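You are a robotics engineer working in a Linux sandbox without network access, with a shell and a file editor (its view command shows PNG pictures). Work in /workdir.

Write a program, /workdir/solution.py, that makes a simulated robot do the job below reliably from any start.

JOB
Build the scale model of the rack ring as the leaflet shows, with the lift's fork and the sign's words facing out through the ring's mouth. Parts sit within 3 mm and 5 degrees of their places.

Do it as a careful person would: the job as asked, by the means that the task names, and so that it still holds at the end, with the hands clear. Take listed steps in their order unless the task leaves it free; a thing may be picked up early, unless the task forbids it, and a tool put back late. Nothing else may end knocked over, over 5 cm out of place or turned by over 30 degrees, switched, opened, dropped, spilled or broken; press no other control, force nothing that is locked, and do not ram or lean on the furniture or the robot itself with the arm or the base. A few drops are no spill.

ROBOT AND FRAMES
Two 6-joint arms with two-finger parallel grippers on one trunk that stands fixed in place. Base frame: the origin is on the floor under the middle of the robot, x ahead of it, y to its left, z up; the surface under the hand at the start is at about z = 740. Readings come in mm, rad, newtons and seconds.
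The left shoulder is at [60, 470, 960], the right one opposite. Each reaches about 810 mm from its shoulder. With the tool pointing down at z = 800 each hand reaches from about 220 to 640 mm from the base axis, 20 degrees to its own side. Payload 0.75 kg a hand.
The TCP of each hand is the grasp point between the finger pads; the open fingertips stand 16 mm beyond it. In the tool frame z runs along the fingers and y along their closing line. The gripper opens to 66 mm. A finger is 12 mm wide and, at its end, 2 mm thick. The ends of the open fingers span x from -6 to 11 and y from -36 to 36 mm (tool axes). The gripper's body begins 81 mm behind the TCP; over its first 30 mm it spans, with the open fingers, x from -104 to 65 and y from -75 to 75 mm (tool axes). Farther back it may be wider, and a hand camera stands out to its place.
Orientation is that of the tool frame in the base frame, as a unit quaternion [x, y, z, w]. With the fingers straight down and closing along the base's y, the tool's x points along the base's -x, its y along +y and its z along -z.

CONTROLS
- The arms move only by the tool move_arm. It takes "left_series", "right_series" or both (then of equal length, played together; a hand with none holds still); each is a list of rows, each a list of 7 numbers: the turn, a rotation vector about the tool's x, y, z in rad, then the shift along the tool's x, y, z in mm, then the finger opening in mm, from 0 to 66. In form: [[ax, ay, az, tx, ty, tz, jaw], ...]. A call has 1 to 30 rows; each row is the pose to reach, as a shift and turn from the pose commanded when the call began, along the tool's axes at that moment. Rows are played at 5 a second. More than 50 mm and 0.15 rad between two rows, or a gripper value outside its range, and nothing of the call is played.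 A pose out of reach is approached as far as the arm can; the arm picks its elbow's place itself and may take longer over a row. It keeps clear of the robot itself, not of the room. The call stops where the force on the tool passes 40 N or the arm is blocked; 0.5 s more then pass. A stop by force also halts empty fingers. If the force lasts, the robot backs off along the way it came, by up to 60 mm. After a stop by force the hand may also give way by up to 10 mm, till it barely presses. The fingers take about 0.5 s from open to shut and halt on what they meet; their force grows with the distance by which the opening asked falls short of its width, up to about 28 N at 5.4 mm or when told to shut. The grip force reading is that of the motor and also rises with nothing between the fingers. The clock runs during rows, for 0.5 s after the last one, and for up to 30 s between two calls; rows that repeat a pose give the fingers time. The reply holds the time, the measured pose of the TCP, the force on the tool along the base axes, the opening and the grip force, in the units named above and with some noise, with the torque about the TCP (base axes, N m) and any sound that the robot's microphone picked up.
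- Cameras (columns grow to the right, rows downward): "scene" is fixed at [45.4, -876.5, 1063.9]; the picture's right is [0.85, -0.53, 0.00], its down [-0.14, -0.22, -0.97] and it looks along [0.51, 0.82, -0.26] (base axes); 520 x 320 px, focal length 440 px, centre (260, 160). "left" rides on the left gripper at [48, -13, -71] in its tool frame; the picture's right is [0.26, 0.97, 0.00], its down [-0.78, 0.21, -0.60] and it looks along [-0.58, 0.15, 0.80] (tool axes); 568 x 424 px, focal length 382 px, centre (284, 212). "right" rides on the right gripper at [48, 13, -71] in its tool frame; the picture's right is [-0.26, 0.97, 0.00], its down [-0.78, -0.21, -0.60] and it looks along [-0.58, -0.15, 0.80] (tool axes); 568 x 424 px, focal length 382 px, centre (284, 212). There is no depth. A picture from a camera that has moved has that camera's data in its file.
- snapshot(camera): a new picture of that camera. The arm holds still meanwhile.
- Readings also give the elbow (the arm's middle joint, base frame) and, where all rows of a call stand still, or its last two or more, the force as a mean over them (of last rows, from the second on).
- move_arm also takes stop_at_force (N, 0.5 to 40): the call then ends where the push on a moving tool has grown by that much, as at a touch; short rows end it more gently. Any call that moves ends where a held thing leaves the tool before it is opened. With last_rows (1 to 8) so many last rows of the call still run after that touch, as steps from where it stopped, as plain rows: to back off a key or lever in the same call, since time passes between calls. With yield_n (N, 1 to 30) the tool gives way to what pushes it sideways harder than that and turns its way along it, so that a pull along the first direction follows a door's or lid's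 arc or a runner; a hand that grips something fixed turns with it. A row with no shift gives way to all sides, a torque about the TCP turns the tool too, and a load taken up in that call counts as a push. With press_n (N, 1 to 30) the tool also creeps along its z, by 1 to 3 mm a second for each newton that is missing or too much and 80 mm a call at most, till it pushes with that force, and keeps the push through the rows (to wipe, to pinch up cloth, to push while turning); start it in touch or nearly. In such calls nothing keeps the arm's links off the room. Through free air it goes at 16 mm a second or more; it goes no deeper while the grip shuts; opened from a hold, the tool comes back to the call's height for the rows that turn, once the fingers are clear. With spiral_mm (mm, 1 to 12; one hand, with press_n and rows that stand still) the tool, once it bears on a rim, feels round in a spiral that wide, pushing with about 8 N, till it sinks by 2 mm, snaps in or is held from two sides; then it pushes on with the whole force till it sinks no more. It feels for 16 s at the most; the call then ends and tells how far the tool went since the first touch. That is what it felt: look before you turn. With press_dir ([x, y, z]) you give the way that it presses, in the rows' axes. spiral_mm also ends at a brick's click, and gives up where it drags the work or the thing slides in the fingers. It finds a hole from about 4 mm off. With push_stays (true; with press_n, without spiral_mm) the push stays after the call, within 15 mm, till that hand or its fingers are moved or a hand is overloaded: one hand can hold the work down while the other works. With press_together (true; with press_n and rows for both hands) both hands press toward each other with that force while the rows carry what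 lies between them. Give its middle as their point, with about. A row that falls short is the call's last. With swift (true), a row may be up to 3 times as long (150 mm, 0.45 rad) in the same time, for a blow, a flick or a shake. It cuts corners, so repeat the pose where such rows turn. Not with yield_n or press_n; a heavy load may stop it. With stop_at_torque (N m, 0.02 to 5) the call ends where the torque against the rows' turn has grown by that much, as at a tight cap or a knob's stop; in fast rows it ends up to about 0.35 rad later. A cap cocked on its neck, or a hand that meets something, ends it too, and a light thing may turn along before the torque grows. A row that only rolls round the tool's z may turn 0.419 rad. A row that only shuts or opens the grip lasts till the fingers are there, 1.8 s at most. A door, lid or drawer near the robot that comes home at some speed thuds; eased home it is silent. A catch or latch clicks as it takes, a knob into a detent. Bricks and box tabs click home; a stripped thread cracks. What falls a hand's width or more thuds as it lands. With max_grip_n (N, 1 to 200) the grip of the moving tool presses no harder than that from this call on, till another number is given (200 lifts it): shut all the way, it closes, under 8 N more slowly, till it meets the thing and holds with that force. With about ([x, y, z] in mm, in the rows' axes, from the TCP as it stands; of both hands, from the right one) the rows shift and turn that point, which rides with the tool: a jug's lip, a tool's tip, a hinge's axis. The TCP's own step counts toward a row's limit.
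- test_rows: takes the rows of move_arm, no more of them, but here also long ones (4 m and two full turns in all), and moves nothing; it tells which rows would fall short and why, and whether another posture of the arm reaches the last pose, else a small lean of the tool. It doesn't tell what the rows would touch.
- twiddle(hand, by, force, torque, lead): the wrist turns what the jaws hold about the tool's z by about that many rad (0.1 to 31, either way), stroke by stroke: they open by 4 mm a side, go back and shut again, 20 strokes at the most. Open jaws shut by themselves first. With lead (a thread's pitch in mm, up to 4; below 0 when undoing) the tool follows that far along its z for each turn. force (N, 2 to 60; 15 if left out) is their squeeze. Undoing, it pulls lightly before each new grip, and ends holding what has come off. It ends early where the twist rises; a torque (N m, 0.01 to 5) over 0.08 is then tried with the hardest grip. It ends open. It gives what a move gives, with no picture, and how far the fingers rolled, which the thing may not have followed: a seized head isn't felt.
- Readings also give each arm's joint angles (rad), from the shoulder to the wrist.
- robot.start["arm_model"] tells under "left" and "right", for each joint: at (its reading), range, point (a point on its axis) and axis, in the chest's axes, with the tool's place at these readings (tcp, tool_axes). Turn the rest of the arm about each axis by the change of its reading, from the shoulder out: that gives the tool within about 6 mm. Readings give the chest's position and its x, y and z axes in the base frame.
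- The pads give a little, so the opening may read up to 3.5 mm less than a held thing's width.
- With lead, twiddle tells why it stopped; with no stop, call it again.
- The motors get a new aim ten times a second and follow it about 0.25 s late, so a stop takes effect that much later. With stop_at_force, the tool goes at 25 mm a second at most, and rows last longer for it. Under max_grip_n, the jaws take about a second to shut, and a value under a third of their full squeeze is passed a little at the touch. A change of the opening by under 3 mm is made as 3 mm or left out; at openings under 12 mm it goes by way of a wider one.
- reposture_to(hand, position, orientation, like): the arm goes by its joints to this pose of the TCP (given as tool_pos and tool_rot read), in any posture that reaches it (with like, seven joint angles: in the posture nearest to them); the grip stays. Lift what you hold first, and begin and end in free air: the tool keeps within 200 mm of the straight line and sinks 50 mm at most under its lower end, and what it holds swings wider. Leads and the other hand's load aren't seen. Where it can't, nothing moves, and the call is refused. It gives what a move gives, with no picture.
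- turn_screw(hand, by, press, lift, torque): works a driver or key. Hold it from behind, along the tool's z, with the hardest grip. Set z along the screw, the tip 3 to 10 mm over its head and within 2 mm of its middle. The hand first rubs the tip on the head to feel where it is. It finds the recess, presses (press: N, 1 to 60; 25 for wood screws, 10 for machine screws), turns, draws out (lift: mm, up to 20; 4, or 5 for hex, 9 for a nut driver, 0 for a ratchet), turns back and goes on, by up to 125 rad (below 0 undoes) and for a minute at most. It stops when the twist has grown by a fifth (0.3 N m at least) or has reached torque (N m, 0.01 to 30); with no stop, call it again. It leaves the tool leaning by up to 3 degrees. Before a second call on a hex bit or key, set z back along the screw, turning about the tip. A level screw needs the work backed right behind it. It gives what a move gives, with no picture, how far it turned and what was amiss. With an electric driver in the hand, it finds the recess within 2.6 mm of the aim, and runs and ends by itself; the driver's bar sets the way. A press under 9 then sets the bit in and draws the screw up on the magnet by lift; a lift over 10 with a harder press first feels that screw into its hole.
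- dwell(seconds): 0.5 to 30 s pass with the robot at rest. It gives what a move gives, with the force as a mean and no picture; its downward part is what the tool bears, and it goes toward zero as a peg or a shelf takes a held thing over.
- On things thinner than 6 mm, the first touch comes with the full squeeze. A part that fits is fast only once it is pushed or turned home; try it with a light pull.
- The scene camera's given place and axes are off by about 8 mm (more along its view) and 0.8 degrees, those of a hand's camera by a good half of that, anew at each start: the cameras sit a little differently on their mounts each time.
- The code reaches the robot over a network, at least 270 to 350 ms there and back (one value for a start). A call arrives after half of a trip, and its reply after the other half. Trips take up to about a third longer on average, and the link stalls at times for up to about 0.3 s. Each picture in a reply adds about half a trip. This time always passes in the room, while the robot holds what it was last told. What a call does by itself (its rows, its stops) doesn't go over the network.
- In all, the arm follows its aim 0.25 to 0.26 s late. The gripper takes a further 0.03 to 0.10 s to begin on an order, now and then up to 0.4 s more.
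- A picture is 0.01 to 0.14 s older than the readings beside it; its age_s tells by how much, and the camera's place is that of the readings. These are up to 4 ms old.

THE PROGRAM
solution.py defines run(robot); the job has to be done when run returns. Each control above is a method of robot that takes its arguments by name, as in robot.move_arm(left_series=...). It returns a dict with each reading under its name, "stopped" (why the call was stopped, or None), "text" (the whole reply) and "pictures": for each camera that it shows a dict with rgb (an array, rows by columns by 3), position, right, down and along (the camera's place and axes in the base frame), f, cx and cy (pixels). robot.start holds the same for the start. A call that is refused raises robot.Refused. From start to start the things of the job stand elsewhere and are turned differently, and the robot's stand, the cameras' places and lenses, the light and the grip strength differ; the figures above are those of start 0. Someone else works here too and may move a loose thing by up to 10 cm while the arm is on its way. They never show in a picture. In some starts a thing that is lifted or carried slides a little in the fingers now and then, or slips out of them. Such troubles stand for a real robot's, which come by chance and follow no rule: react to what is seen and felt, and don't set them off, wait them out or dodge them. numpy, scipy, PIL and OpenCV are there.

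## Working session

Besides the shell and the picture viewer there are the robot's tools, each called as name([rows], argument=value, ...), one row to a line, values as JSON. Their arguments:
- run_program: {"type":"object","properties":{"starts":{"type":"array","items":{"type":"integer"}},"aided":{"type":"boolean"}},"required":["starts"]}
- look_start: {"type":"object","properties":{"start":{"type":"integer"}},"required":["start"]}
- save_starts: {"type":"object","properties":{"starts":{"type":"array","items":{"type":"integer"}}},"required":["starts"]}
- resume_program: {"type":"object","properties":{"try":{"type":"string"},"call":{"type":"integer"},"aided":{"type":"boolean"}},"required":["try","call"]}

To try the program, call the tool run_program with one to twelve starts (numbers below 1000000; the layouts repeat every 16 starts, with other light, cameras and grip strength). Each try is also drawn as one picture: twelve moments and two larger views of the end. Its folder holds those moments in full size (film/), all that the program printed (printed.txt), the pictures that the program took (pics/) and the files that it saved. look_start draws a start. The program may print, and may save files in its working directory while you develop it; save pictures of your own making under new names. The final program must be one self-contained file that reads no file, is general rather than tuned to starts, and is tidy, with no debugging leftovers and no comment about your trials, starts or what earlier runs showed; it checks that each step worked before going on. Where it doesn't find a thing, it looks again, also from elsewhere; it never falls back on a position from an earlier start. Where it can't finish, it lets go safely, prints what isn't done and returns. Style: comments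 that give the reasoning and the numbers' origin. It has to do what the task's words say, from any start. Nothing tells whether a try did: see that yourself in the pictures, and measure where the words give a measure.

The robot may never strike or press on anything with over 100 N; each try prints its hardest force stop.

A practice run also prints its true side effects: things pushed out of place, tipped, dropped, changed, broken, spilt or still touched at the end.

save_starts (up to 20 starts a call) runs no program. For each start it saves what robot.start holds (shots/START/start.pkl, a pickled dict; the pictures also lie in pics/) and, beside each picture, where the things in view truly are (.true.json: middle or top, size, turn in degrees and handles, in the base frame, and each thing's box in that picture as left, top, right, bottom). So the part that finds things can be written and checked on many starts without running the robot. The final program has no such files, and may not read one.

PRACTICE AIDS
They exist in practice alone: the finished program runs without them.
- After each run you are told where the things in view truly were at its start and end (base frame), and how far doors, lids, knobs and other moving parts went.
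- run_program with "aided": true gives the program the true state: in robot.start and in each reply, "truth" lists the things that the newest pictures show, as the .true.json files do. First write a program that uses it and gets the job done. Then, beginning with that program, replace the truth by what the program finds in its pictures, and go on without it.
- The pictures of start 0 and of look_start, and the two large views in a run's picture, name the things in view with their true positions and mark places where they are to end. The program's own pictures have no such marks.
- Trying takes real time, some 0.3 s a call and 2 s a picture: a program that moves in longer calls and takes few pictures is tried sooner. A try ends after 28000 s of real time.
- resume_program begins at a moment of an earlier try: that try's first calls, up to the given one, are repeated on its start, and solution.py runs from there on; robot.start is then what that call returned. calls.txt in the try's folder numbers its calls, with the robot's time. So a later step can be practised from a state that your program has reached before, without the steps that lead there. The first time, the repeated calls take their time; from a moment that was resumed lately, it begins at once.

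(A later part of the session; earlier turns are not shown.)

```bash
cd /workdir && ls && wc -l src/*.py && cat src/a_geom.py src/b_kin.py src/c_shape.py src/d_parts.py
```

```text
data
pics
runs
shots
solution.py
src
start0
tools
view
   97 src/a_geom.py
   94 src/b_kin.py
  134 src/c_shape.py
  193 src/d_parts.py
  296 src/e_fit.py
   59 src/f_find.py
  162 src/g_world.py
  138 src/h_arm.py
  129 src/i_bench.py
  334 src/j_look.py
  132 src/k_plan.py
  256 src/l_build.py
 2024 total
import collections
import functools
import itertools

import cv2
import numpy as np
from scipy import fft
from scipy.linalg import block_diag
from scipy.optimize import least_squares
from scipy.sparse.csgraph import shortest_path
from scipy.spatial import ConvexHull, cKDTree
from scipy.spatial.transform import Rotation

# ======================================================================================
# Poses: 4 x 4 matrices, millimetres and radians
# ======================================================================================

DEG = np.pi / 180
X, Y, Z = np.eye(3)
TABLE = 740.0  # height of the table top, from the task


def pose(R=np.eye(3), p=(0, 0, 0)):
    T = np.zeros(np.broadcast_shapes(np.shape(R)[:-2], np.shape(p)[:-1]) + (4, 4))
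    T[..., :3, :3], T[..., :3, 3], T[..., 3, 3] = R, p, 1
    return T


def rot(v):
    """Rotation matrix of a rotation vector."""
    return cv2.Rodrigues(np.asarray(v, float))[0]


def rotvec(R):
    return Rotation.from_matrix(R).as_rotvec()


def shift(*p):
    return pose(p=p if len(p) == 3 else p[0])


def turn(v):
    return pose(rot(v))


def flat(x, y, z, yaw):
    return pose(rot(Z * yaw), (x, y, z))


def changes(rows):
    """Poses from rows of three turns (degrees) and three shifts."""
    return pose(Rotation.from_rotvec(rows[:, :3] * DEG).as_matrix(), rows[:, 3:])


def inv(T):
    back = T[..., :3, :3].swapaxes(-1, -2)
    return pose(back, -(back @ T[..., :3, 3:])[..., 0])


def carry(T, P):
    """Points P, given in the frame T (or in each of several frames), in T's parent frame."""
    return np.asarray(P, float) @ T[..., :3, :3].swapaxes(-1, -2) + (T[..., None, :3, 3] if T.ndim > 2 else T[:3, 3])


def nudged(T, d):
    """T turned about its own origin by d[:3] and shifted by d[3:], both in its parent's axes."""
    return pose(rot(d[:3]) @ T[:3, :3], T[:3, 3] + d[3:])


def gap(A, B):
    """The d for which nudged(B, d) is A."""
    turns = rotvec(A[..., :3, :3] @ B[..., :3, :3].swapaxes(-1, -2))
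    return np.concatenate([turns, A[..., :3, 3] - B[..., :3, 3]], -1)


def norm(v):
    return np.sqrt(np.einsum("...i,...i", v, v))


def unit(v):
    v = np.asarray(v, float)
    return v / np.maximum(norm(v), 1e-9)[..., None]


def yaw_of(T):
    return np.arctan2(T[1, 0], T[0, 0])


def grid(*axes):
    return np.array(list(itertools.product(*axes)), float)


def within(most, step):
    """Evenly spaced values from -most to most, with 0 among them."""
    return np.linspace(-most, most, 1 + 2 * int(np.ceil(most / step)))


# ======================================================================================
# Kinematics of the arms, for many postures at once (lengths as in robot.start["arm_model"])
# ======================================================================================

SHOULDER = {"left": np.array([60, 470, 960.0]), "right": np.array([60, -470, 960.0])}
SENSE = {"left": -1, "right": 1}  # the left arm counts its three roll joints the other way
UPPER_ARM, FOREARM, WRIST_TO_TCP = np.array([59.55, 0, 300]), 300.0, 199.7
FLANGE_TO_TOOL = np.array([[0, 0, 1], [0, 1, 0], [-1, 0, 0.0]])
# The joint ranges, drawn in so that sag and offsets never push a command past a limit. Elbow and
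# wrist pitch also keep away from the stretched postures, where small tool moves need large turns.
LOW = np.array([-2.9, -1.6, 0.5, -2.85, 0.25, -2.88])
HIGH = np.array([2.9, 1.16, 2.7, 2.85, 2.03, 2.88])


def spin(axis, angle):
    R = np.zeros(np.shape(angle) + (3, 3))
    i, j = (axis + 1) % 3, (axis + 2) % 3
    R[..., axis, axis] = 1
    R[..., i, i] = R[..., j, j] = np.cos(angle)
    R[..., j, i] = np.sin(angle)
    R[..., i, j] = -R[..., j, i]
    return R


def links(side, q):
    """Each joint's axis, a point on it, and the tool's pose."""
    g, q = SENSE[side], np.asarray(q, float)
    base = spin(2, g * q[..., 0])
    upper = base @ spin(1, q[..., 1])
    fore = upper @ spin(1, q[..., 2] - np.pi / 2)
    rolled = fore @ spin(0, g * q[..., 3])
    hand = rolled @ spin(1, q[..., 4]) @ spin(0, g * q[..., 5])
    elbow = SHOULDER[side] + upper @ UPPER_ARM
    wrist = elbow + FOREARM * fore[..., 0]
    shoulder = np.broadcast_to(SHOULDER[side], elbow.shape)
    axes = [g * base[..., 2], base[..., 1], base[..., 1], g * fore[..., 0], rolled[..., 1], g * hand[..., 0]]
    return (np.stack(axes, -2), np.stack([shoulder, shoulder, elbow, wrist, wrist, wrist], -2),
            pose(hand @ FLANGE_TO_TOOL, wrist + WRIST_TO_TCP * hand[..., 0]))


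def forward(side, q):
    return links(side, q)[2]


def jacobian(side, q):
    """The tool's turn and shift (as in nudged) per rad of each joint."""
    axes, points, T = links(side, q)
    return np.c_[axes, np.cross(axes, T[:3, 3] - points)].T


def wrist_of(T):
    return T[..., :3, 3] - WRIST_TO_TCP * T[..., :3, 2]


def inverse(side, T):
    """Joint angles for tool poses, elbow up and wrist not flipped; nan where they are too far."""
    g, w = SENSE[side], wrist_of(T) - SHOULDER[side]
    upper, crook = norm(UPPER_ARM), np.arctan2(UPPER_ARM[0], UPPER_ARM[2])
    bend = (norm(w) ** 2 - upper ** 2 - FOREARM ** 2) / (2 * upper * FOREARM)
    bend = np.arccos(np.where(np.abs(bend) <= 1, bend, np.nan))
    heading = np.arctan2(w[..., 1], w[..., 0])
    lean = np.arctan2(norm(w[..., :2]), w[..., 2]) - np.arctan2(FOREARM * np.sin(bend), upper + FOREARM * np.cos(bend))
    M = (spin(2, heading) @ spin(1, lean + bend - np.pi / 2)).swapaxes(-1, -2) @ T[..., :3, :3] @ FLANGE_TO_TOOL.T
    return np.stack([g * heading, lean - crook, bend + crook, g * np.arctan2(M[..., 1, 0], -M[..., 2, 0]),
                     np.arccos(M[..., 0, 0].clip(-1, 1)), g * np.arctan2(M[..., 0, 1], M[..., 0, 2])], -1)


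def slack(q):
    """How far (rad) postures are from the nearest joint limit; negative beyond it."""
    return np.nan_to_num(np.minimum(q - LOW, HIGH - q).min(-1), nan=-1.0)


def joints_read(side, reply):
    """The joint angles, sharpened by the tool's and elbow's positions, which have finer digits."""
    coarse = np.array(reply[side + "_joint angles"])[[0, 1, 3, 4, 5, 6]]
    axes, points, T = links(side, coarse)
    read = pose(Rotation.from_quat(reply[side + "_tool_rot"]).as_matrix(), reply[side + "_tool_pos"])
    elbow = np.cross(axes, points[2] - points).T * [1, 1, 0, 0, 0, 0]
    A = np.vstack([np.eye(6), jacobian(side, coarse), elbow])
    b = np.r_[np.zeros(6), gap(read, T), reply[side + "_elbow"] - points[2]]
    noise = np.repeat([4e-4, 4e-4, 8e-4, 0.1, 0.2], 3)
    return coarse + np.linalg.lstsq(A / noise[:, None], b / noise, rcond=None)[0]


def gravity(side, q):
    """The torque (N m) that the arm's own weight puts on each joint; masses as usual for such an arm."""
    axes, points, T = links(side, q)
    shoulder, elbow, wrist = points[1:4]
    weights = [(1, 7.8, 0.3 * shoulder + 0.7 * elbow), (2, 7.2, 0.4 * elbow + 0.6 * wrist),
               (4, 1.2, carry(T, [0, 0, -155])), (5, 5.9, carry(T, [-12, 0, -95]))]
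    return sum((np.arange(6) <= last) * (np.cross(at - points, -Z * newtons) * axes).sum(1)
               for last, newtons, at in weights) / 1000


# ======================================================================================
# Shapes: convex solids, which hide things and collide, and points along the visible edges
# ======================================================================================

def rect(x0, x1, y0, y1):
    return np.array([[x0, y0], [x1, y0], [x1, y1], [x0, y1]], float)


def square(width):
    return rect(-width / 2, width / 2, -width / 2, width / 2)


def arc(radius, first, last, pieces):
    a = np.linspace(first, last, pieces + 1) * DEG
    return radius * np.c_[np.cos(a), np.sin(a)]


def circle(radius, pieces=24):
    return arc(radius, 0, 360, pieces)[:-1]


def at_height(outline, z):
    return np.c_[outline, np.full(len(outline), float(z))]


class Solid:
    """A convex body as its corners and its planes (normal, offset; negative inside)."""

    def __init__(self, corners):
        self.corners = np.asarray(corners, float)
        box = np.c_[np.r_[np.eye(3), -np.eye(3)], np.r_[-self.corners.max(0), self.corners.min(0)]]
        self.planes = np.unique(np.r_[ConvexHull(self.corners).equations, box].round(5), axis=0)
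        self.centre = (self.corners.min(0) + self.corners.max(0)) / 2
        self.radius = norm(self.corners - self.centre).max()

    def distance(self, P):
        """Signed distance of points; a little too small off the corners, which errs on the safe side."""
        return (P @ self.planes[:, :3].T + self.planes[:, 3]).max(-1)

    def hides(self, eye, P, grow):
        """Which of the points lie behind this body (grown by so many mm), seen from the eye."""
        rays = P - eye
        u = np.clip(rays @ (self.centre - eye) / (rays * rays).sum(1), 0, 1)
        near = np.flatnonzero(norm(eye + u[:, None] * rays - self.centre) < self.radius + 2 * max(grow, 0))
        hidden = np.zeros(len(P), bool)
        if len(near):
            outside = self.planes[:, :3] @ eye + self.planes[:, 3] - grow
            rate = rays[near] @ self.planes[:, :3].T
            rate[np.abs(rate) < 1e-9] = 1e-9
            meet = -outside / rate
            enter = np.where(rate < 0, meet, 0).max(1)
            leave = np.where(rate > 0, meet, 1).min(1)
            hidden[near] = np.maximum(enter, 0) < np.minimum(leave, 1)
        return hidden


class Shape:
    """A rigid thing as the cameras see it. Edge points lie `spacing` mm apart, up to `plump` mm within its solids."""

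    def __init__(self, spacing, plump=0.12):
        self.spacing, self.plump = spacing, plump
        self.solids, self.rows, self.patches = [], [], []
        self.lines = 0

    def count(self, length):
        return max(1, int(round(length / self.spacing)))

    def line(self, a, b, weight=1.0, faces=None):
        """An edge from a to b. With faces (two normals) it shows only where it is the outline."""
        a, b = np.asarray(a, float), np.asarray(b, float)
        n = self.count(norm(b - a))
        faces = np.zeros(6) if faces is None else np.ravel(faces)
        for u in (np.arange(n) + 0.5) / n:
            self.rows.append(np.r_[a + u * (b - a), (b - a) / n, faces, weight, self.lines])
        self.lines += 1

    def curve(self, points, weight=1.0):
        """A row of short lines that count as one edge."""
        first = self.lines
            self.lines = first
            self.line(a, b, weight)

    def loop(self, points, weight=1.0):
        closed = np.r_[points, points[:1]]
        if len(points) > 8:
            self.curve(closed, weight)
        else:
            for a, b in zip(closed, closed[1:]):
                self.line(a, b, weight)

    def body(self, low, high, edges=(1, 1, 1), solid=True, rounded=False):
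        """A body between two rings of points; edges weighs its low ring, its sides and its high ring."""
        if solid:
            self.solids.append(Solid(np.r_[low, high]))
        if edges[0]:
            self.loop(low, edges[0])
        if edges[2]:
            self.loop(high, edges[2])
        if edges[1]:
            normals = unit(np.cross(np.roll(low, -1, 0) - low, high - low))
            for k in range(len(low)):
                self.line(low[k], high[k], edges[1], (normals[k - 1], normals[k]) if rounded else None)

    def prism(self, outline, z0, z1, edges=(1, 1, 1), top=None, place=np.eye(4), **options):
        low, high = at_height(outline, z0), at_height(outline if top is None else top, z1)
        self.body(carry(place, low), carry(place, high), edges, **options)

    def patch(self, colour, points, normal=Z):
        """Points of the surface that show this colour."""
        self.patches += [(colour, np.asarray(p, float), np.asarray(normal, float)) for p in points]

    def done(self):
        rows = np.array(self.rows)
        self.P, self.step, self.faces = rows[:, :3], rows[:, 3:6], rows[:, 6:12].reshape(-1, 2, 3)
        self.weight, self.edge = rows[:, 12], rows[:, 13].astype(int)
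        self.corners = np.vstack([s.corners for s in self.solids])
        self.centre = (self.corners.min(0) + self.corners.max(0)) / 2
        self.radius = norm(self.corners - self.centre).max()
        return self

    def distance(self, P):
        return np.min([s.distance(P) for s in self.solids], 0)

    def hides(self, eye, P, grow):
        hidden = np.zeros(len(P), bool)
        rays = P - eye
        u = np.clip(rays @ (self.centre - eye) / (rays * rays).sum(1), 0, 1)
        near = np.flatnonzero(norm(eye + u[:, None] * rays - self.centre) < self.radius + 2 * max(grow, 0))
        if len(near):
            hidden[near] = np.any([s.hides(eye, P[near], grow) for s in self.solids], 0)
        return hidden


# ======================================================================================
# The kit. Outer sizes are nominal, details are measured from close-up pictures (to about 0.1 mm).
# Each part's origin is the middle of its underside. The ring's mouth is the board's -y.
# ======================================================================================

DECK = 12.0  # the board's top above the table
FIELDS = {"green": -30, "right": 30, "back": 90, "left": 150, "red": 210}  # degrees round the stud
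PEG_RADIUS, PIN_RADIUS = 119.45, 105.2  # of the circles that pegs and top pins stand on
PEGS = np.vstack([arc(PEG_RADIUS, a - 10, a + 10, 1) for a in FIELDS.values()])
RACK_RADIUS, RACK_HEIGHT = 100.7, 108.0  # ring's centre to a section's origin; top of its caps
BAYS, BAY_IN, BAY_OUT = (-20, 0, 20), 93.0, 117.4
SOCKET_DEPTH, COLLAR_TOP, SLEEVE_AT, TRAY_AT, TRAY_FLOOR, SLOT_DEPTH = 14.0, 38.0, 22.1, -14.0, 3.0, 6.0
HOLDER_PLATE, HOLDER_SIGN_AT = 4.0, 62.0


def board_shape():
    s = Shape(4.0)
    s.prism(square(280), 2, DECK, (0.2, 0.3, 1))
    for name, a in FIELDS.items():
        outer, inner = (at_height(arc(r, a - 29.06, a + 29.06, 8), DECK) for r in (132.45, 80.07))
        s.curve(outer)
        s.curve(inner)
        s.line(outer[0], inner[0])
        s.line(outer[-1], inner[-1])
        if name in ("red", "green"):
            s.patch(name, at_height(arc(100, a - 22, a + 22, 5), DECK))
    s.spacing = 1.5
    for at in PEGS:
        s.prism(at + circle(2.42, 12), DECK, DECK + 6, (0.5, 0.5, 0), rounded=True)
    s.prism(square(11.8), DECK, DECK + 5.3, (1, 0.5, 0.5))
    s.prism(square(11.8), DECK + 5.3, DECK + 7.05, (0, 0, 1), top=square(10.3))
    return s.done()


def bay_frame(angle):
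    """A frame at the ring's centre, seen from a rack section, whose y runs through this bay."""
    return shift(0, -RACK_RADIUS, 0) @ turn(Z * angle * DEG)


@functools.cache
def rack_shape(colour, pin_bay=None):
    s = Shape(2.0)
    outer, inner = (arc(r, 90 - 29.35, 90 + 29.35, 6) - [0, RACK_RADIUS] for r in (128.4, 84.0))
    for k in (0, 2, 4):
        s.prism(np.r_[outer[k:k + 3], inner[k:k + 3:2]], 0, 2.8, (0, 0, 0))
    for z, weight in ((2.8, 1), (0, 0.3)):
        s.curve(at_height(outer, z), weight)
        s.curve(at_height(inner, z), weight)
        for k in (0, -1):
            s.line(np.r_[outer[k], z], np.r_[inner[k], z], weight)
    for at in arc(PEG_RADIUS, 80, 100, 1) - [0, RACK_RADIUS]:
        s.loop(at_height(at + circle(2.8, 12), 2.8), 0.5)
    for a in BAYS:
        s.prism(rect(-15.25, 15.25, BAY_IN, BAY_OUT), 2.8, RACK_HEIGHT, (0, 0.4, 1), place=bay_frame(a))
        s.prism(rect(-10, 10, BAY_IN - 8, BAY_IN), 8, 103, (0, 0, 0), place=bay_frame(a))  # bins jut out here
        s.patch("pale", carry(bay_frame(a), grid((-9, 9), (99, 111), [RACK_HEIGHT])))
    if pin_bay:
        s.spacing, at = 1.2, bay_frame(pin_bay) @ shift(0, PIN_RADIUS, 0)
        s.prism(circle(1.88, 12), RACK_HEIGHT, RACK_HEIGHT + 10, (1, 1, 0), place=at, rounded=True)
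    rim = np.r_[arc(123.5, 64, 74, 2), arc(123.5, 86, 94, 2), arc(123.5, 106, 116, 2), arc(88, 65, 115, 6)]
    s.patch(colour, at_height(rim - [0, RACK_RADIUS], 2.8))
    return s.done()


def pedestal_shape():
    s = Shape(1.2)
    s.prism(circle(21), 0, 2.8, (0.3, 0, 1))
    s.prism(circle(14.9), 2.8, 26.1, (0.3, 1, 1), rounded=True)
    s.loop(at_height(square(12.25), 26.1))
    s.patch("pale", at_height(circle(11.5, 8), 26.1))
    return s.done()


def mast_shape():
    s = Shape(1.2)
    s.prism(square(8.2), 0, 3, (0.5, 0.5, 0.5), top=square(12.2))
    s.prism(square(12.2), 3, 34.5, (0, 1, 0))
    s.prism(square(18.05), 34.5, 37.8, (1, 0.5, 1))
    s.prism(square(12.2), 37.8, 85, (0.5, 1, 1))
    s.prism(square(12.2), 85, 88, (0, 0.3, 0.7), top=square(8.2))
    return s.done()


def fork_shape():
    s = Shape(1.2)
    s.prism(square(19.8) + [0, SLEEVE_AT], 0, 18, (0.6, 1, 1))
    s.loop(at_height(square(12.5) + [0, SLEEVE_AT], 18))
    s.prism(rect(-13, 13, 4, 12.1), 0, 2.8, (0.5, 0, 1))
    s.prism(rect(-13, 13, -32, 4), 0, 7.55, (0.6, 0.6, 1))
    s.loop(at_height(rect(-10.75, 10.75, -29.75, 1.75), 7.55))
    s.patch("orange", grid((-5, 5), (-22, -14, -6), [7.6]))
    return s.done()


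def bin_shape():
    s = Shape(1.2)
    s.prism(rect(-8.5, 8.5, -13.6, 13.6), 0, 16.4, top=rect(-9.95, 9.95, -15, 15), rounded=True)
    s.loop(at_height(rect(-8.4, 8.4, -13.45, 13.45), 16.4), 0.5)
    s.patch("blue", grid((-5, 5), (-9, 0, 9), [16.5]))
    return s.done()


def beam_shape():
    s = Shape(2.0)
    s.prism(rect(-75.5, 75.5, -11.05, 11.05), 0, 8.9, (0.6, 0.6, 1))
    s.loop(at_height(rect(-40.85, 40.85, -1.87, 1.87), 8.9))
    s.spacing = 1.0
    for x in (-67.55, 67.55):
        s.loop(at_height(circle(2.78, 12) + [x, 0], 8.9))
    s.patch("pale", grid((-55, -25, 25, 55), (-6.5, 6.5), [8.9]))
    return s.done()


def sign_shape():
    """The words are on the -y face, under an orange stripe."""
    s = Shape(1.5)
    s.prism(rect(-40, 40, -1.6, 1.6), 0, 31.8)
    s.line([-40, -1.61, 27.7], [40, -1.61, 27.7])
    s.patch("orange", grid(np.linspace(-35, 35, 8), [-1.61], [29.8]), -Y)
    return s.done()


def holder_shape():
    """The screwed-down plate that holds the mast (at its origin) and the sign."""
    s = Shape(3.0)
    s.prism(rect(-49.9, 49.9, -16.8, 73), 0, HOLDER_PLATE, (0.3, 0, 1))
    s.prism(square(21.7), HOLDER_PLATE, 17.6)
    s.prism(rect(-34.7, 34.7, -6.75, 6.75) + [0, HOLDER_SIGN_AT], HOLDER_PLATE, 11.2, (0.5, 0.5, 0.5))
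    s.patch("dark", grid((-30, 30), (-8, 12, 42), [HOLDER_PLATE]))
    return s.done()


def leaflet_shape():
    """A card that leans back at 60 degrees. A fit may take its printed frame for its edge, hence the plumper body."""
    s = Shape(8.0, 12)
    side = np.array([[-96.5, 0], [96.5, 0], [56.5, 265]])
    s.body(*(np.c_[[x] * 3, side + [[-10, 0], [0, 0], [-5, 8]]] for x in (-218, 218)), (0, 0, 0))
    s.loop(np.array([[-210, *side[0]], [210, *side[0]], [210, *side[2]], [-210, *side[2]]]))
    return s.done()


# ======================================================================================
# The hand, in the tool's frame: outer sizes from the task, the rest measured from pictures
# ======================================================================================

PINCH = np.array([3.5, 0, 11.0])  # middle of the patch where the fingertips bear on a thing


def finger_shape(sign):
    """The finger on the side of that sign, as it stands with the jaws shut."""
    def ring(z, x0, x1, y0, y1):
        return at_height(rect(x0, x1, y0, y1) * [1, sign], z)

    s = Shape(1.5)
    tip, middle = ring(14.85, -1.17, 8.84, -0.05, 1.58), ring(-30, -17.0, 17.3, 4.96, 22.98)
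    middle[0, 1] = 4.35 * sign
    s.body(tip, middle, (0, 0, 0))
    for a, b, weight in ((tip[0], tip[1], 1), (tip[0], middle[0], 1), (tip[1], middle[1], 0.5), (tip[2], middle[2], 1)):
        s.line(a, b, weight)
    s.body(middle, ring(-60, -27.5, 21, 7.8, 28), (0, 0, 0))
    s.body(ring(-60, -27.5, 21, 7.8, 28), ring(-81, -20, 20, 7.5, 28), (0, 0, 0))
    knuckle = circle(10, 12) + [16.7, -48]
    s.body(*(np.c_[knuckle[:, 0], [y * sign] * 12, knuckle[:, 1]] for y in (7.2, 28)), (0, 0, 0))
    return s.done()


def palm_shape(side):
    s = Shape(50.0)
    s.prism(rect(-24, 24, -75, 75), -101, -76)
    s.prism(rect(-28, 28, -25, 25), -215, -101)
    s.prism(rect(-105, -40, -23, 23), -135, -102)
    s.prism(square(20) + [54, 15 * SENSE[side]], -90, -70)
    return s.done()


def hand_balls(side, jaw):
    """The hand as balls (x, y, z, radius), for keeping clear of things."""
    finger = [(x, y, z, r) for z, y, r, xs in (
        (13.6, 1, 1.6, (0.3, 3.8, 7.3)), (10, 2.2, 2.3, (-0.6, 3.5, 7.6)), (5, 3.6, 3.3, (-1.5, 3, 7.5)),
        (-1, 5.4, 4.5, (-2.5, 2.5, 7.5)), (-8, 7.5, 6, (-4, 2, 8)), (-17, 10, 8, (-6, 1, 8)),
        (-28, 13.5, 10.5, (-8, 0, 8)), (-43, 17, 12, (-11, 2, 16)), (-57, 18, 13, (-16, 0, 14)),
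        (-73, 18, 14, (-10, 10))) for x in xs]
    finger = np.array(finger) + [0, jaw / 2, 0, 0]
    rail = grid((-9, 9), np.linspace(-63, 63, 7), [-90], [18])
    rest = [(54, 15 * SENSE[side], -80, 15), (34, 9 * SENSE[side], -86, 10), (-42, 0, -118, 18)]
    return np.vstack([finger, finger * [1, -1, 1, 1], rail, rest, grid((-66, -88), (-9, 9), [-118], [22]),
                      grid([0], [0], (-130, -165, -200), [38])])


FINGERS = {sign: finger_shape(sign) for sign in (1, -1)}
PALMS = {side: palm_shape(side) for side in SHOULDER}
```

```bash
cd /workdir && cat src/g_world.py src/h_arm.py src/i_bench.py
```

```text
# ======================================================================================
# The things on the table, their places in the model, and how they may be held
# ======================================================================================

SPARE = 12.0  # the jaws open so much wider than what they take
BACK_OFF = 55.0  # how far back along its fingers a hand begins and ends a grasp
ASKEW = 20.0  # the drawback of a grasp that isn't square to the gripped faces


class Thing:
    """Something on the table. turns is the number of yaws that look alike."""

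    def __init__(self, name, shape, turns=1):
        self.name, self.shape, self.outline, self.turns = name, shape, shape, turns  # a search goes by the outline
        self.T = None  # where it is taken to be; None while that isn't known
        self.floor = TABLE  # the height of what it stands on
        self.seat = None  # its pose on the board, once it is built in
        dots = np.vstack([shape.corners, shape.P])
        self.dots = dots[np.unique(np.round(dots / 7), axis=0, return_index=True)[1]]

    def alike(self):
        return [turn(Z * 2 * np.pi * k / self.turns) for k in range(self.turns)]


class Part(Thing):
    """holds: (point, closing direction, width, drawback) in its own frame.

    entry: offsets from its seat, through which it is brought in; at the last one it is lined up.
    tips: two points of the features that mate; sink: how far those slide together; play: how far off they may meet."""

    def __init__(self, name, shape, turns, holds, entry, tips, sink, play):
        super().__init__(name, shape, turns)
        self.entry, self.tips, self.sink, self.play = np.array(entry, float), np.array(tips, float), sink, play
        self.grasps, self.widths, self.drawbacks = map(np.array, zip(*grasps_of(shape, holds)))
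        self.steady = name not in ("mast", "sign")  # these two barely stand by themselves
        self.place = None  # the name of its place in the model


def grasps_of(shape, holds):
    """Tool poses in a part's frame in which the open hand is clear of it and both fingertips will meet it.

    They lean about the closing line. Some are also askew to the gripped faces, a last resort for reach."""
    half, lean, skew = grid((0, 180), within(75, 7.5), within(21, 7)).T
    turns = spin(2, half * DEG) @ spin(1, lean * DEG) @ spin(0, skew * DEG)
    for point, closing, width, drawback in holds:
        R = np.c_[np.cross(closing, -Z), closing, -Z] @ turns
        balls, tips = hand_balls("left", width + SPARE), grid((-5, 5), (-0.5, 0.5), [3.85])
        rise = -3.85 - (R[:, 2] @ (tips * [1, width + SPARE, 1]).T).min(1)  # keeps the fingertips' lowest corner at its height
        pinch = pose(R, point + np.outer(rise, Z))
        way_in = pinch[:, None] @ shift(np.outer(np.linspace(0, -BACK_OFF, 5), Z) - PINCH)
        clear = (shape.distance(carry(way_in, balls[:, :3])) - balls[:, 3]).min((1, 2)) > 1.8
        meets = shape.distance(carry(pinch, tips * [0.8, 0.8 * width, 0.5])).reshape(-1, 2, 2).min(1).max(1) < 0
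        for k in np.flatnonzero(clear & meets):
            yield way_in[k, 0], width, drawback + (lean[k] / 40) ** 2 + ASKEW * abs(skew[k]) / 7


def make_things():
    def rack(name, colour, pin_bay=None):
        holds = [(carry(bay_frame(a), [0, PIN_RADIUS - 4, RACK_HEIGHT - 8]), bay_frame(a)[:3, 1], BAY_OUT - BAY_IN + 8,
                  abs(a) / 20) for a in BAYS]
        holes = at_height(arc(PEG_RADIUS, 80, 100, 1) - [0, RACK_RADIUS], 0)
        # Neighbours stand 2 mm apart, so a section comes down outside the ring and is moved in over its pegs.
        section = Part(name, rack_shape(colour, pin_bay), 1, holds, [(0, 22, 40), (0, 22, 14), (0, 0, 12)], holes, 8, 1.5)
        section.outline = rack_shape("grey", None)
        return section

    def pair(x, y=0):
        return [(-x, y, 0), (x, y, 0)]

    things = [
        Thing("board", board_shape()),
        Thing("leaflet", leaflet_shape()),
        Thing("holder", holder_shape()),
        Part("pedestal", pedestal_shape(), 4, [((0, 0, 17), rot(Z * a * DEG) @ X, 30, 0) for a in range(0, 180, 15)],
             [(0, 0, 35), (0, 0, 11)], pair(6), 7, 1.0),
        Part("mast", mast_shape(), 4, [((0, 0, 70), axis, 12, 0) for axis in (X, Y)],
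             [(0, 0, 45), (0, 0, SOCKET_DEPTH + 4)], pair(6), SOCKET_DEPTH, 1.5),
        Part("fork", fork_shape(), 1, [((0, SLEEVE_AT, 10), X, 20, 0), ((0, SLEEVE_AT, 14), Y, 20, 2), ((0, -12, 5.5), X, 26, 6)],
             [(0, 0, 78), (0, 0, 54)], pair(6, SLEEVE_AT), 50, 1.5),
        Part("bin", bin_shape(), 2, [((0, 0, 12), X, 19, 0), ((0, 0, 12), Y, 29, 1)], [(0, 0, 35), (0, 0, 9)], pair(8), 4.5, 1.5),
        rack("red-footed rack section", "red", 20),
        rack("green-footed rack section", "green", -20),
        *(rack(f"plain rack section {k}", "grey") for k in (1, 2, 3)),
        Part("tie beam", beam_shape(), 2, [((x, 0, 6), Y, 22, abs(x) / 50) for x in (0, -25, 25, -50, 50)],
             [(0, 0, 40), (0, 0, 16)], pair(67.55), 12, 0.9),
        Part("sign", sign_shape(), 1, [((x, 0, 21), Y, 3, abs(x) / 25) for x in (0, -25, 25)],
             [(0, 0, 35), (0, 0, SLOT_DEPTH + 4)], pair(40), SLOT_DEPTH, 0.45)]
    return {thing.name: thing for thing in things}


# The places in the leaflet's order, each with the places of what it rests on.
STEPS = {"pedestal": ["board"], "mast": ["pedestal"], "fork": ["mast"], "bin": ["fork"],
         "right": ["board"], "back": ["board"], "left": ["board"], "red": ["board"], "green": ["board"],
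         "tie beam": ["red", "green"], "sign": ["tie beam"]}


def seat_of(place):
    """The pose on the board that belongs to a place."""
    mast = DECK + 26 - SOCKET_DEPTH
    across = PIN_RADIUS * np.sin(-50 * DEG)  # the top pins stand 50 degrees round from the board's x
    if place in FIELDS:
        return flat(0, 0, DECK, (FIELDS[place] - 90) * DEG) @ shift(0, RACK_RADIUS, 0)
    return shift({"board": (0, 0, 0), "pedestal": (0, 0, DECK), "mast": (0, 0, mast),
                  "fork": (0, -SLEEVE_AT, mast + COLLAR_TOP),
                  "bin": (0, TRAY_AT - SLEEVE_AT, mast + COLLAR_TOP + TRAY_FLOOR),
                  "tie beam": (0, across, DECK + RACK_HEIGHT),
                  "sign": (0, across, DECK + RACK_HEIGHT + 9 - SLOT_DEPTH)}[place])


def stand_shape():
    """The robot's own slab and the columns under its shoulders."""
    s = Shape(1e3)
    s.prism(rect(-500, 172, -620, 620), 770, 835)
    for at in SHOULDER.values():
        s.prism(circle(75, 8) + at[:2], 835, 920)
    return s.done()


STAND = stand_shape()
FAR = 60.0  # gaps wider than this are all alike


def arm_balls(side, Q, jaw):
    """Centres and radii of the balls that stand for an arm and its hand, in each of the postures."""
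    _, points, T = links(side, Q)
    hand = hand_balls(side, jaw)
    shoulder, elbow, wrist = (points[:, k, None] for k in (1, 2, 3))
    u = np.linspace(0, 1, 7)[:-1, None]
    limbs = np.concatenate([elbow + u * (wrist - elbow), elbow + u[1:4] * (shoulder - elbow)], 1)
    return np.concatenate([carry(T, hand[:, :3]), limbs], 1), np.r_[hand[:, 3], [42] * 9], T


def gaps_to(shape, T, centres, radii):
    """Per posture, the least gap between its balls and a shape that stands at T."""
    local = carry(inv(T), centres)
    low, high = shape.corners.min(0), shape.corners.max(0)
    near = np.maximum(low - local, local - high).max(-1) - radii < FAR
    gaps = np.full(near.shape, FAR)
    if near.any():
        gaps[near] = shape.distance(local[near]) - np.broadcast_to(radii, near.shape)[near]
    return np.minimum(gaps.min(-1), FAR)


def clearance(side, Q, jaw, things, load=None, other=None, table=True):
    """Per posture, the least gap (mm) to the table, the stand, the things and the other arm's balls.

    load is a held thing's points in the tool's frame."""
    centres, radii, T = arm_balls(side, np.atleast_2d(Q), jaw)
    if load is not None:
        centres, radii = np.concatenate([centres, carry(T, load)], 1), np.r_[radii, np.zeros(len(load))]
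    gaps = np.full(len(centres), FAR)
    if table:
        gaps = np.minimum((centres[..., 2] - radii).min(1) - TABLE, gaps_to(STAND, np.eye(4), centres, radii + 10))
    for thing in things:
        gaps = np.minimum(gaps, gaps_to(thing.shape, thing.T, centres, radii))
    if other is not None:
        for size in np.unique(other[1]):
            apart = cKDTree(other[0][other[1] == size]).query(centres, distance_upper_bound=size + 42 + FAR)[0]
            gaps = np.minimum(gaps, (apart - radii).min(1) - size)
    return gaps


# ======================================================================================
# Driving a soft arm
# ======================================================================================

class Trouble(Exception):
    """A step that didn't work out."""


OPEN = 66.0
# Measured from readings against commands, per joint: the sag (rad per N m of weight), the lag that
# friction usually leaves (rad) and the most that it leaves in free air, and the stiffness (N m per rad).
SAG = np.array([0, 2.7, 2.7, 9, 9, 0]) / 1000
USUAL_LAG = np.array([5.5, 11.5, 7.5, 3, 3.5, 4.5]) / 1000
MOST_LAG = np.array([13, 21, 17, 14, 16, 24]) / 1000
STIFFNESS = np.array([200, 200, 200, 25, 25, 25.0])
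LEVER = 280.0  # mm that one rad of turn counts for, so that both row limits are met alike


def span(A, B):
    """How far apart tool poses are, in mm of shift or its worth in turn."""
    cosine = ((A[..., :3, :3] * B[..., :3, :3]).sum((-1, -2)) - 1) / 2
    return np.maximum(norm(A[..., :3, 3] - B[..., :3, 3]), LEVER * np.arccos(cosine.clip(-1, 1)))


def timed(side, Q, pace):
    """One posture per row along Q, at most pace mm apart, starting and ending gently."""
    T = forward(side, Q)
    steps = np.maximum(span(T[1:], T[:-1]), LEVER * np.abs(np.diff(Q, axis=0)).max(1) * 0.7) + 1e-6
    done = np.cumsum(steps) - steps / 2
    speed = np.minimum(pace, np.sqrt(2 * 14 * np.minimum(done, steps.sum() - done)))  # 14 mm per row squared
    clock = np.r_[0, np.cumsum(steps / speed)]
    ticks = np.linspace(0, clock[-1], int(np.ceil(clock[-1])) + 1)[1:]
    return np.stack([np.interp(ticks, clock, q) for q in Q.T], 1)


class Arm:
    """Postures are true ones: the readings, corrected by the joints' offsets and the tilt of the arm's foot."""

    def __init__(self, robot, side):
        self.robot, self.side = robot, side
        self.offset, self.tilt, self.bias = np.zeros(6), np.zeros(2), np.zeros(6)
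        self.load = self.hold = self.span = None  # the held Part, its pose in the tool's frame, and its width
        self.jaw, self.aim = OPEN, None  # as commanded
        self.note(robot.start)
        self.lens = Picture(robot.start["pictures"][side])  # stands in for pictures yet to be taken
        self.mount = self.given_mount = inv(self.tool()) @ self.lens.given

    def note(self, reply):
        self.read, self.width = joints_read(self.side, reply), reply[self.side + "_width"]
        if self.load:
            self.load.T = self.tool() @ self.hold

    def stance(self):
        return shift(SHOULDER[self.side]) @ turn([*self.tilt, 0]) @ shift(-SHOULDER[self.side])

    def tool(self, read=None):
        return self.stance() @ forward(self.side, (self.read if read is None else read) + self.offset)

    def posture(self):
        return inverse(self.side, self.tool())

    def reading_at(self, Q):
        return inverse(self.side, inv(self.stance()) @ forward(self.side, Q)) - self.offset

    def solve(self, T):
        Q = inverse(self.side, T)
        if np.min(slack(Q)) < -0.06:
            raise Trouble("the pose is out of reach")
        return Q

    def sag(self, q):
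        return SAG * gravity(self.side, q) + self.bias

    def rest(self):
        """Put the command where the arm is. Rows are relative to it, and no reading tells it."""
        self.aim = self.read - self.sag(self.read)
        T = forward(self.side, self.aim)
        self.note(self.robot.reposture_to(hand=self.side, position=T[:3, 3], like=np.insert(self.aim, 2, 0),
                                          orientation=Rotation.from_matrix(T[:3, :3]).as_quat()))

    def send(self, aims, jaws):
        """Play commanded postures as rows."""
        rows = [(self.aim, self.jaw)]
        for aim, jaw in zip(aims, np.broadcast_to(jaws, len(aims))):
            last = rows[-1][0]
            parts = 1 + int(span(forward(self.side, aim), forward(self.side, last)) / 41)
            rows += [(last + (aim - last) * (k + 1) / parts, float(jaw)) for k in range(parts)]
        for batch in (rows[k:k + 30] for k in range(1, len(rows), 30)):
            moves = inv(forward(self.side, self.aim)) @ forward(self.side, np.array([aim for aim, _ in batch]))
            series = [[*rotvec(M[:3, :3]), *M[:3, 3], jaw] for M, (_, jaw) in zip(moves, batch)]
            reply = self.robot.move_arm(**{self.side + "_series": np.array(series)})
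            self.aim, self.jaw = batch[-1]
            self.note(reply)
            if reply["stopped"] or "as far as the arm can" in reply["text"]:
                self.rest()
                raise Trouble(f"the {self.side} arm was stopped: {reply['stopped'] or 'out of reach'}")

    def play(self, Q, jaw=None, force=None, still=0):
        """Run through postures. Each joint's command leads it by its sag and by its friction's lag.

        A joint that sticks keeps its lead, so repeating a step pushes harder till it comes.
        force (N, base axes) is added at the TCP; still is the number of rows to rest at the end."""
        lag = np.clip(self.read - self.aim - self.sag(self.read), -MOST_LAG, MOST_LAG)
        lag[3:] = 0
        aims, anchor, way = [], self.read, np.zeros(6)
        for q in self.reading_at(np.atleast_2d(Q)):
            moves = np.abs(q - anchor) > 5e-4
            way, anchor = np.where(moves, np.sign(q - anchor), way), np.where(moves, q, anchor)
            lead = (0.7 + 0.3 * (np.abs(q - self.read) > 0.012)) * USUAL_LAG
            lag = np.where(moves, -way * np.maximum(-way * lag, lead), lag)
            aims.append(q - self.sag(q) - lag)
            if force is not None:
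                aims[-1] = aims[-1] + jacobian(self.side, q)[3:].T @ force / 1000 / STIFFNESS
        start = self.read
        self.send(aims + aims[-1:] * still, self.jaw if jaw is None else jaw)
        if force is None:  # long moves show how far the middle of the friction band is from the sag as reckoned
            off = self.read - self.aim - self.sag(self.read) + way * USUAL_LAG
            self.bias += 0.15 * off.clip(-0.01, 0.01) * (np.abs(self.read - start) > 0.03)

    def line(self, T, start=None):
        """Postures along the straight way to a tool pose."""
        start = self.tool() if start is None else start
        d = gap(T, start)
        return self.solve(np.array([nudged(start, d * u) for u in np.linspace(0, 1, 3 + int(span(T, start) / 4))]))

    def glide(self, T, pace, **options):
        self.play(timed(self.side, self.line(T), pace), **options)

    def slide(self, by):
        """Shift the command without turning it. Such steps land within about 0.5 mm, twice as well as others."""
        self.send([inverse(self.side, shift(by) @ forward(self.side, self.aim))], self.jaw)

    def grip(self, jaws):
        """Work the fingers through these openings, with every joint's command mid-band so that nothing springs."""
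        jaws = np.r_[self.jaw, np.clip(jaws, 0, OPEN)]
        self.send([self.read - self.sag(self.read)] * len(jaws), jaws)


# ======================================================================================
# Getting about the bench
# ======================================================================================

MARGIN = 24.0  # mm kept clear in quick moves: sag, trailing and cut corners take up to about 15
POINTING_DOWN = pose(np.diag([-1.0, 1, -1]))


class NoWay(Trouble):
    """No clear route was found, so nothing has moved."""


def keep_out(x0, x1, height):
    """A block across the whole table, for space that hasn't been looked at yet."""
    shape = Shape(1e3)
    shape.prism(rect(x0, x1, -900, 900), 0, height)
    block = Thing("unseen", shape.done())
    block.T = shift(0, 0, TABLE)
    return block


class Bench:
    def __init__(self, robot):
        self.robot, self.things = robot, make_things()
        self.board = self.things["board"]
        self.arms = [Arm(robot, side) for side in SHOULDER]
        self.rng = np.random.default_rng(0)
        # No part is over 120 mm high; the leaflet, 265 mm high, stands at the back.
        self.unseen = [keep_out(150, 1200, 135), keep_out(600, 1200, 280)]

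    def other(self, arm):
        return self.arms[arm is self.arms[0]]

    def holder_of(self, thing):
        return next((arm for arm in self.arms if arm.load is thing), None)

    def known(self):
        return [thing for thing in self.things.values() if thing.T is not None]

    def obstacles(self, *but):
        return [thing for thing in self.known() if thing not in but] + self.unseen

    def balls(self, arm, Q=None):
        """An arm as an obstacle, swollen because the robot keeps its own distance from itself."""
        centres, radii, _ = arm_balls(arm.side, np.atleast_2d(arm.posture() if Q is None else Q), arm.jaw)
        return centres.reshape(-1, 3), np.tile(np.ceil(radii / 15) * 15 + 15, len(centres))

    def gaps(self, arm, Q, jaw, balls):
        load = carry(arm.hold, arm.load.dots) if arm.load else None
        return clearance(arm.side, Q, jaw, self.obstacles(arm.load), load, balls)

    def leg(self, arm, a, b):
        """Postures from a to b, straight in the joints; the wrist keeps a load upright where it can."""
        length = max(span(*forward(arm.side, np.array([a, b]))), 450 * np.abs(a - b).max())
        Q = np.linspace(a, b, 3 + int(length / 14))
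        if arm.load:
            T = forward(arm.side, Q)
            up = (T @ arm.hold)[:, :3, 2]
            wanted = unit(np.linspace(up[0], up[-1], len(Q)))
            turns = unit(np.cross(up, wanted)) * np.arccos((up * wanted).sum(1).clip(-1, 1))[:, None]
            R = Rotation.from_rotvec(turns).as_matrix() @ T[:, :3, :3]
            level = inverse(arm.side, pose(R, wrist_of(T) + WRIST_TO_TCP * R[..., 2]))
            if slack(level).min() > -0.06 and np.abs(np.diff(level, axis=0)).max() < 0.2:
                return level
        return Q

    def route(self, arm, goal, jaw):
        """The shortest clear chain of legs, by way of raised postures where needed; None if there is none."""
        ends, balls = np.array([arm.posture(), goal]), self.balls(self.other(arm))
        poses, direct = forward(arm.side, ends), self.leg(arm, *ends)
        room = self.gaps(arm, ends, jaw, balls)
        bases = forward(arm.side, direct[np.linspace(0, len(direct) - 1, 4).astype(int)])
        vias = [shift(Z * up + back * unit((SHOULDER[arm.side] - T[:3, 3]) * [1, 1, 0])) @ T
                for T in bases for up, back in ((45, 0), (90, 0), (140, 20), (200, 50), (90, 90), (170, 140), (30, 70))]
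        vias = inverse(arm.side, np.array(vias))
        vias = np.vstack([vias[slack(vias) > 0], self.home(arm)])
        nodes = np.vstack([ends, vias[self.gaps(arm, vias, jaw, balls) > min(MARGIN, room.min() + 8)]])
        T = forward(arm.side, nodes)
        cost = np.maximum(span(T[:, None], T), LEVER * np.abs(nodes[:, None] - nodes).max(-1)) + 120  # a stop's worth
        legs = {}
        for _ in range(80):
            length, before = shortest_path(cost, indices=0, return_predecessors=True)
            if not np.isfinite(length[1]):
                break
            chain = [1]
            while chain[0]:
                chain.insert(0, before[chain[0]])
            for i, j in zip(chain, chain[1:]):
                if (i, j) not in legs:
                    legs[i, j] = Q = self.leg(arm, nodes[i], nodes[j])
                    # Near the ends, where it is slow, the way may be as narrow as they are.
                    need = (room - 2 + 0.2 * span(forward(arm.side, Q)[:, None], poses)).min(1)
                    if (self.gaps(arm, Q, jaw, balls) < np.minimum(need, MARGIN)).any():
                        cost[i, j] = np.inf
                        break
            else:
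                return [legs[step] for step in zip(chain, chain[1:])]
        return None

    def home(self, arm):
        """High over the arm's own side, out of the other's way."""
        return inverse(arm.side, shift(330, 0.85 * SHOULDER[arm.side][1], 1010) @ POINTING_DOWN)

    def travel(self, arm, goal, jaw=None, may_park=True):
        jaw = arm.jaw if jaw is None else jaw
        wide = max(jaw, arm.width)
        clear = clearance(arm.side, goal, wide, [], other=self.balls(self.other(arm)), table=False)[0] > 0.5 * MARGIN
        legs = self.route(arm, goal, wide) if clear else None
        if legs is None and may_park and not self.other(arm).load:
            self.park(self.other(arm))
            legs = self.route(arm, goal, wide)
        if legs is None:
            raise NoWay(f"no clear way for the {arm.side} arm")
        rows = [timed(arm.side, Q, 30 if arm.load else 37) for Q in legs]
        arm.play(np.vstack([np.vstack([Q, Q[-1]]) for Q in rows]), jaw)

    def park(self, arm):
        if np.abs(arm.posture() - self.home(arm)).max() > 0.1:
            self.travel(arm, self.home(arm), may_park=False)

    def viewpoints(self, arm, target, distance, steepness, balls=None, most=150):
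        """Clear postures that aim the arm's camera at a point, from within these distances and angles."""
        around, roll = self.rng.uniform(0, 2 * np.pi, (2, 4000))
        R = spin(2, around) @ spin(1, (90 + self.rng.uniform(*steepness, 4000)) * DEG) @ spin(2, roll)
        Q = inverse(arm.side, pose(R, target - self.rng.uniform(*distance, (4000, 1)) * R[..., 2]) @ inv(arm.mount))
        Q = Q[slack(Q) > 0.06][:4 * most]
        return Q[self.gaps(arm, Q, OPEN, balls) > MARGIN + 2][:most] if len(Q) else Q
```

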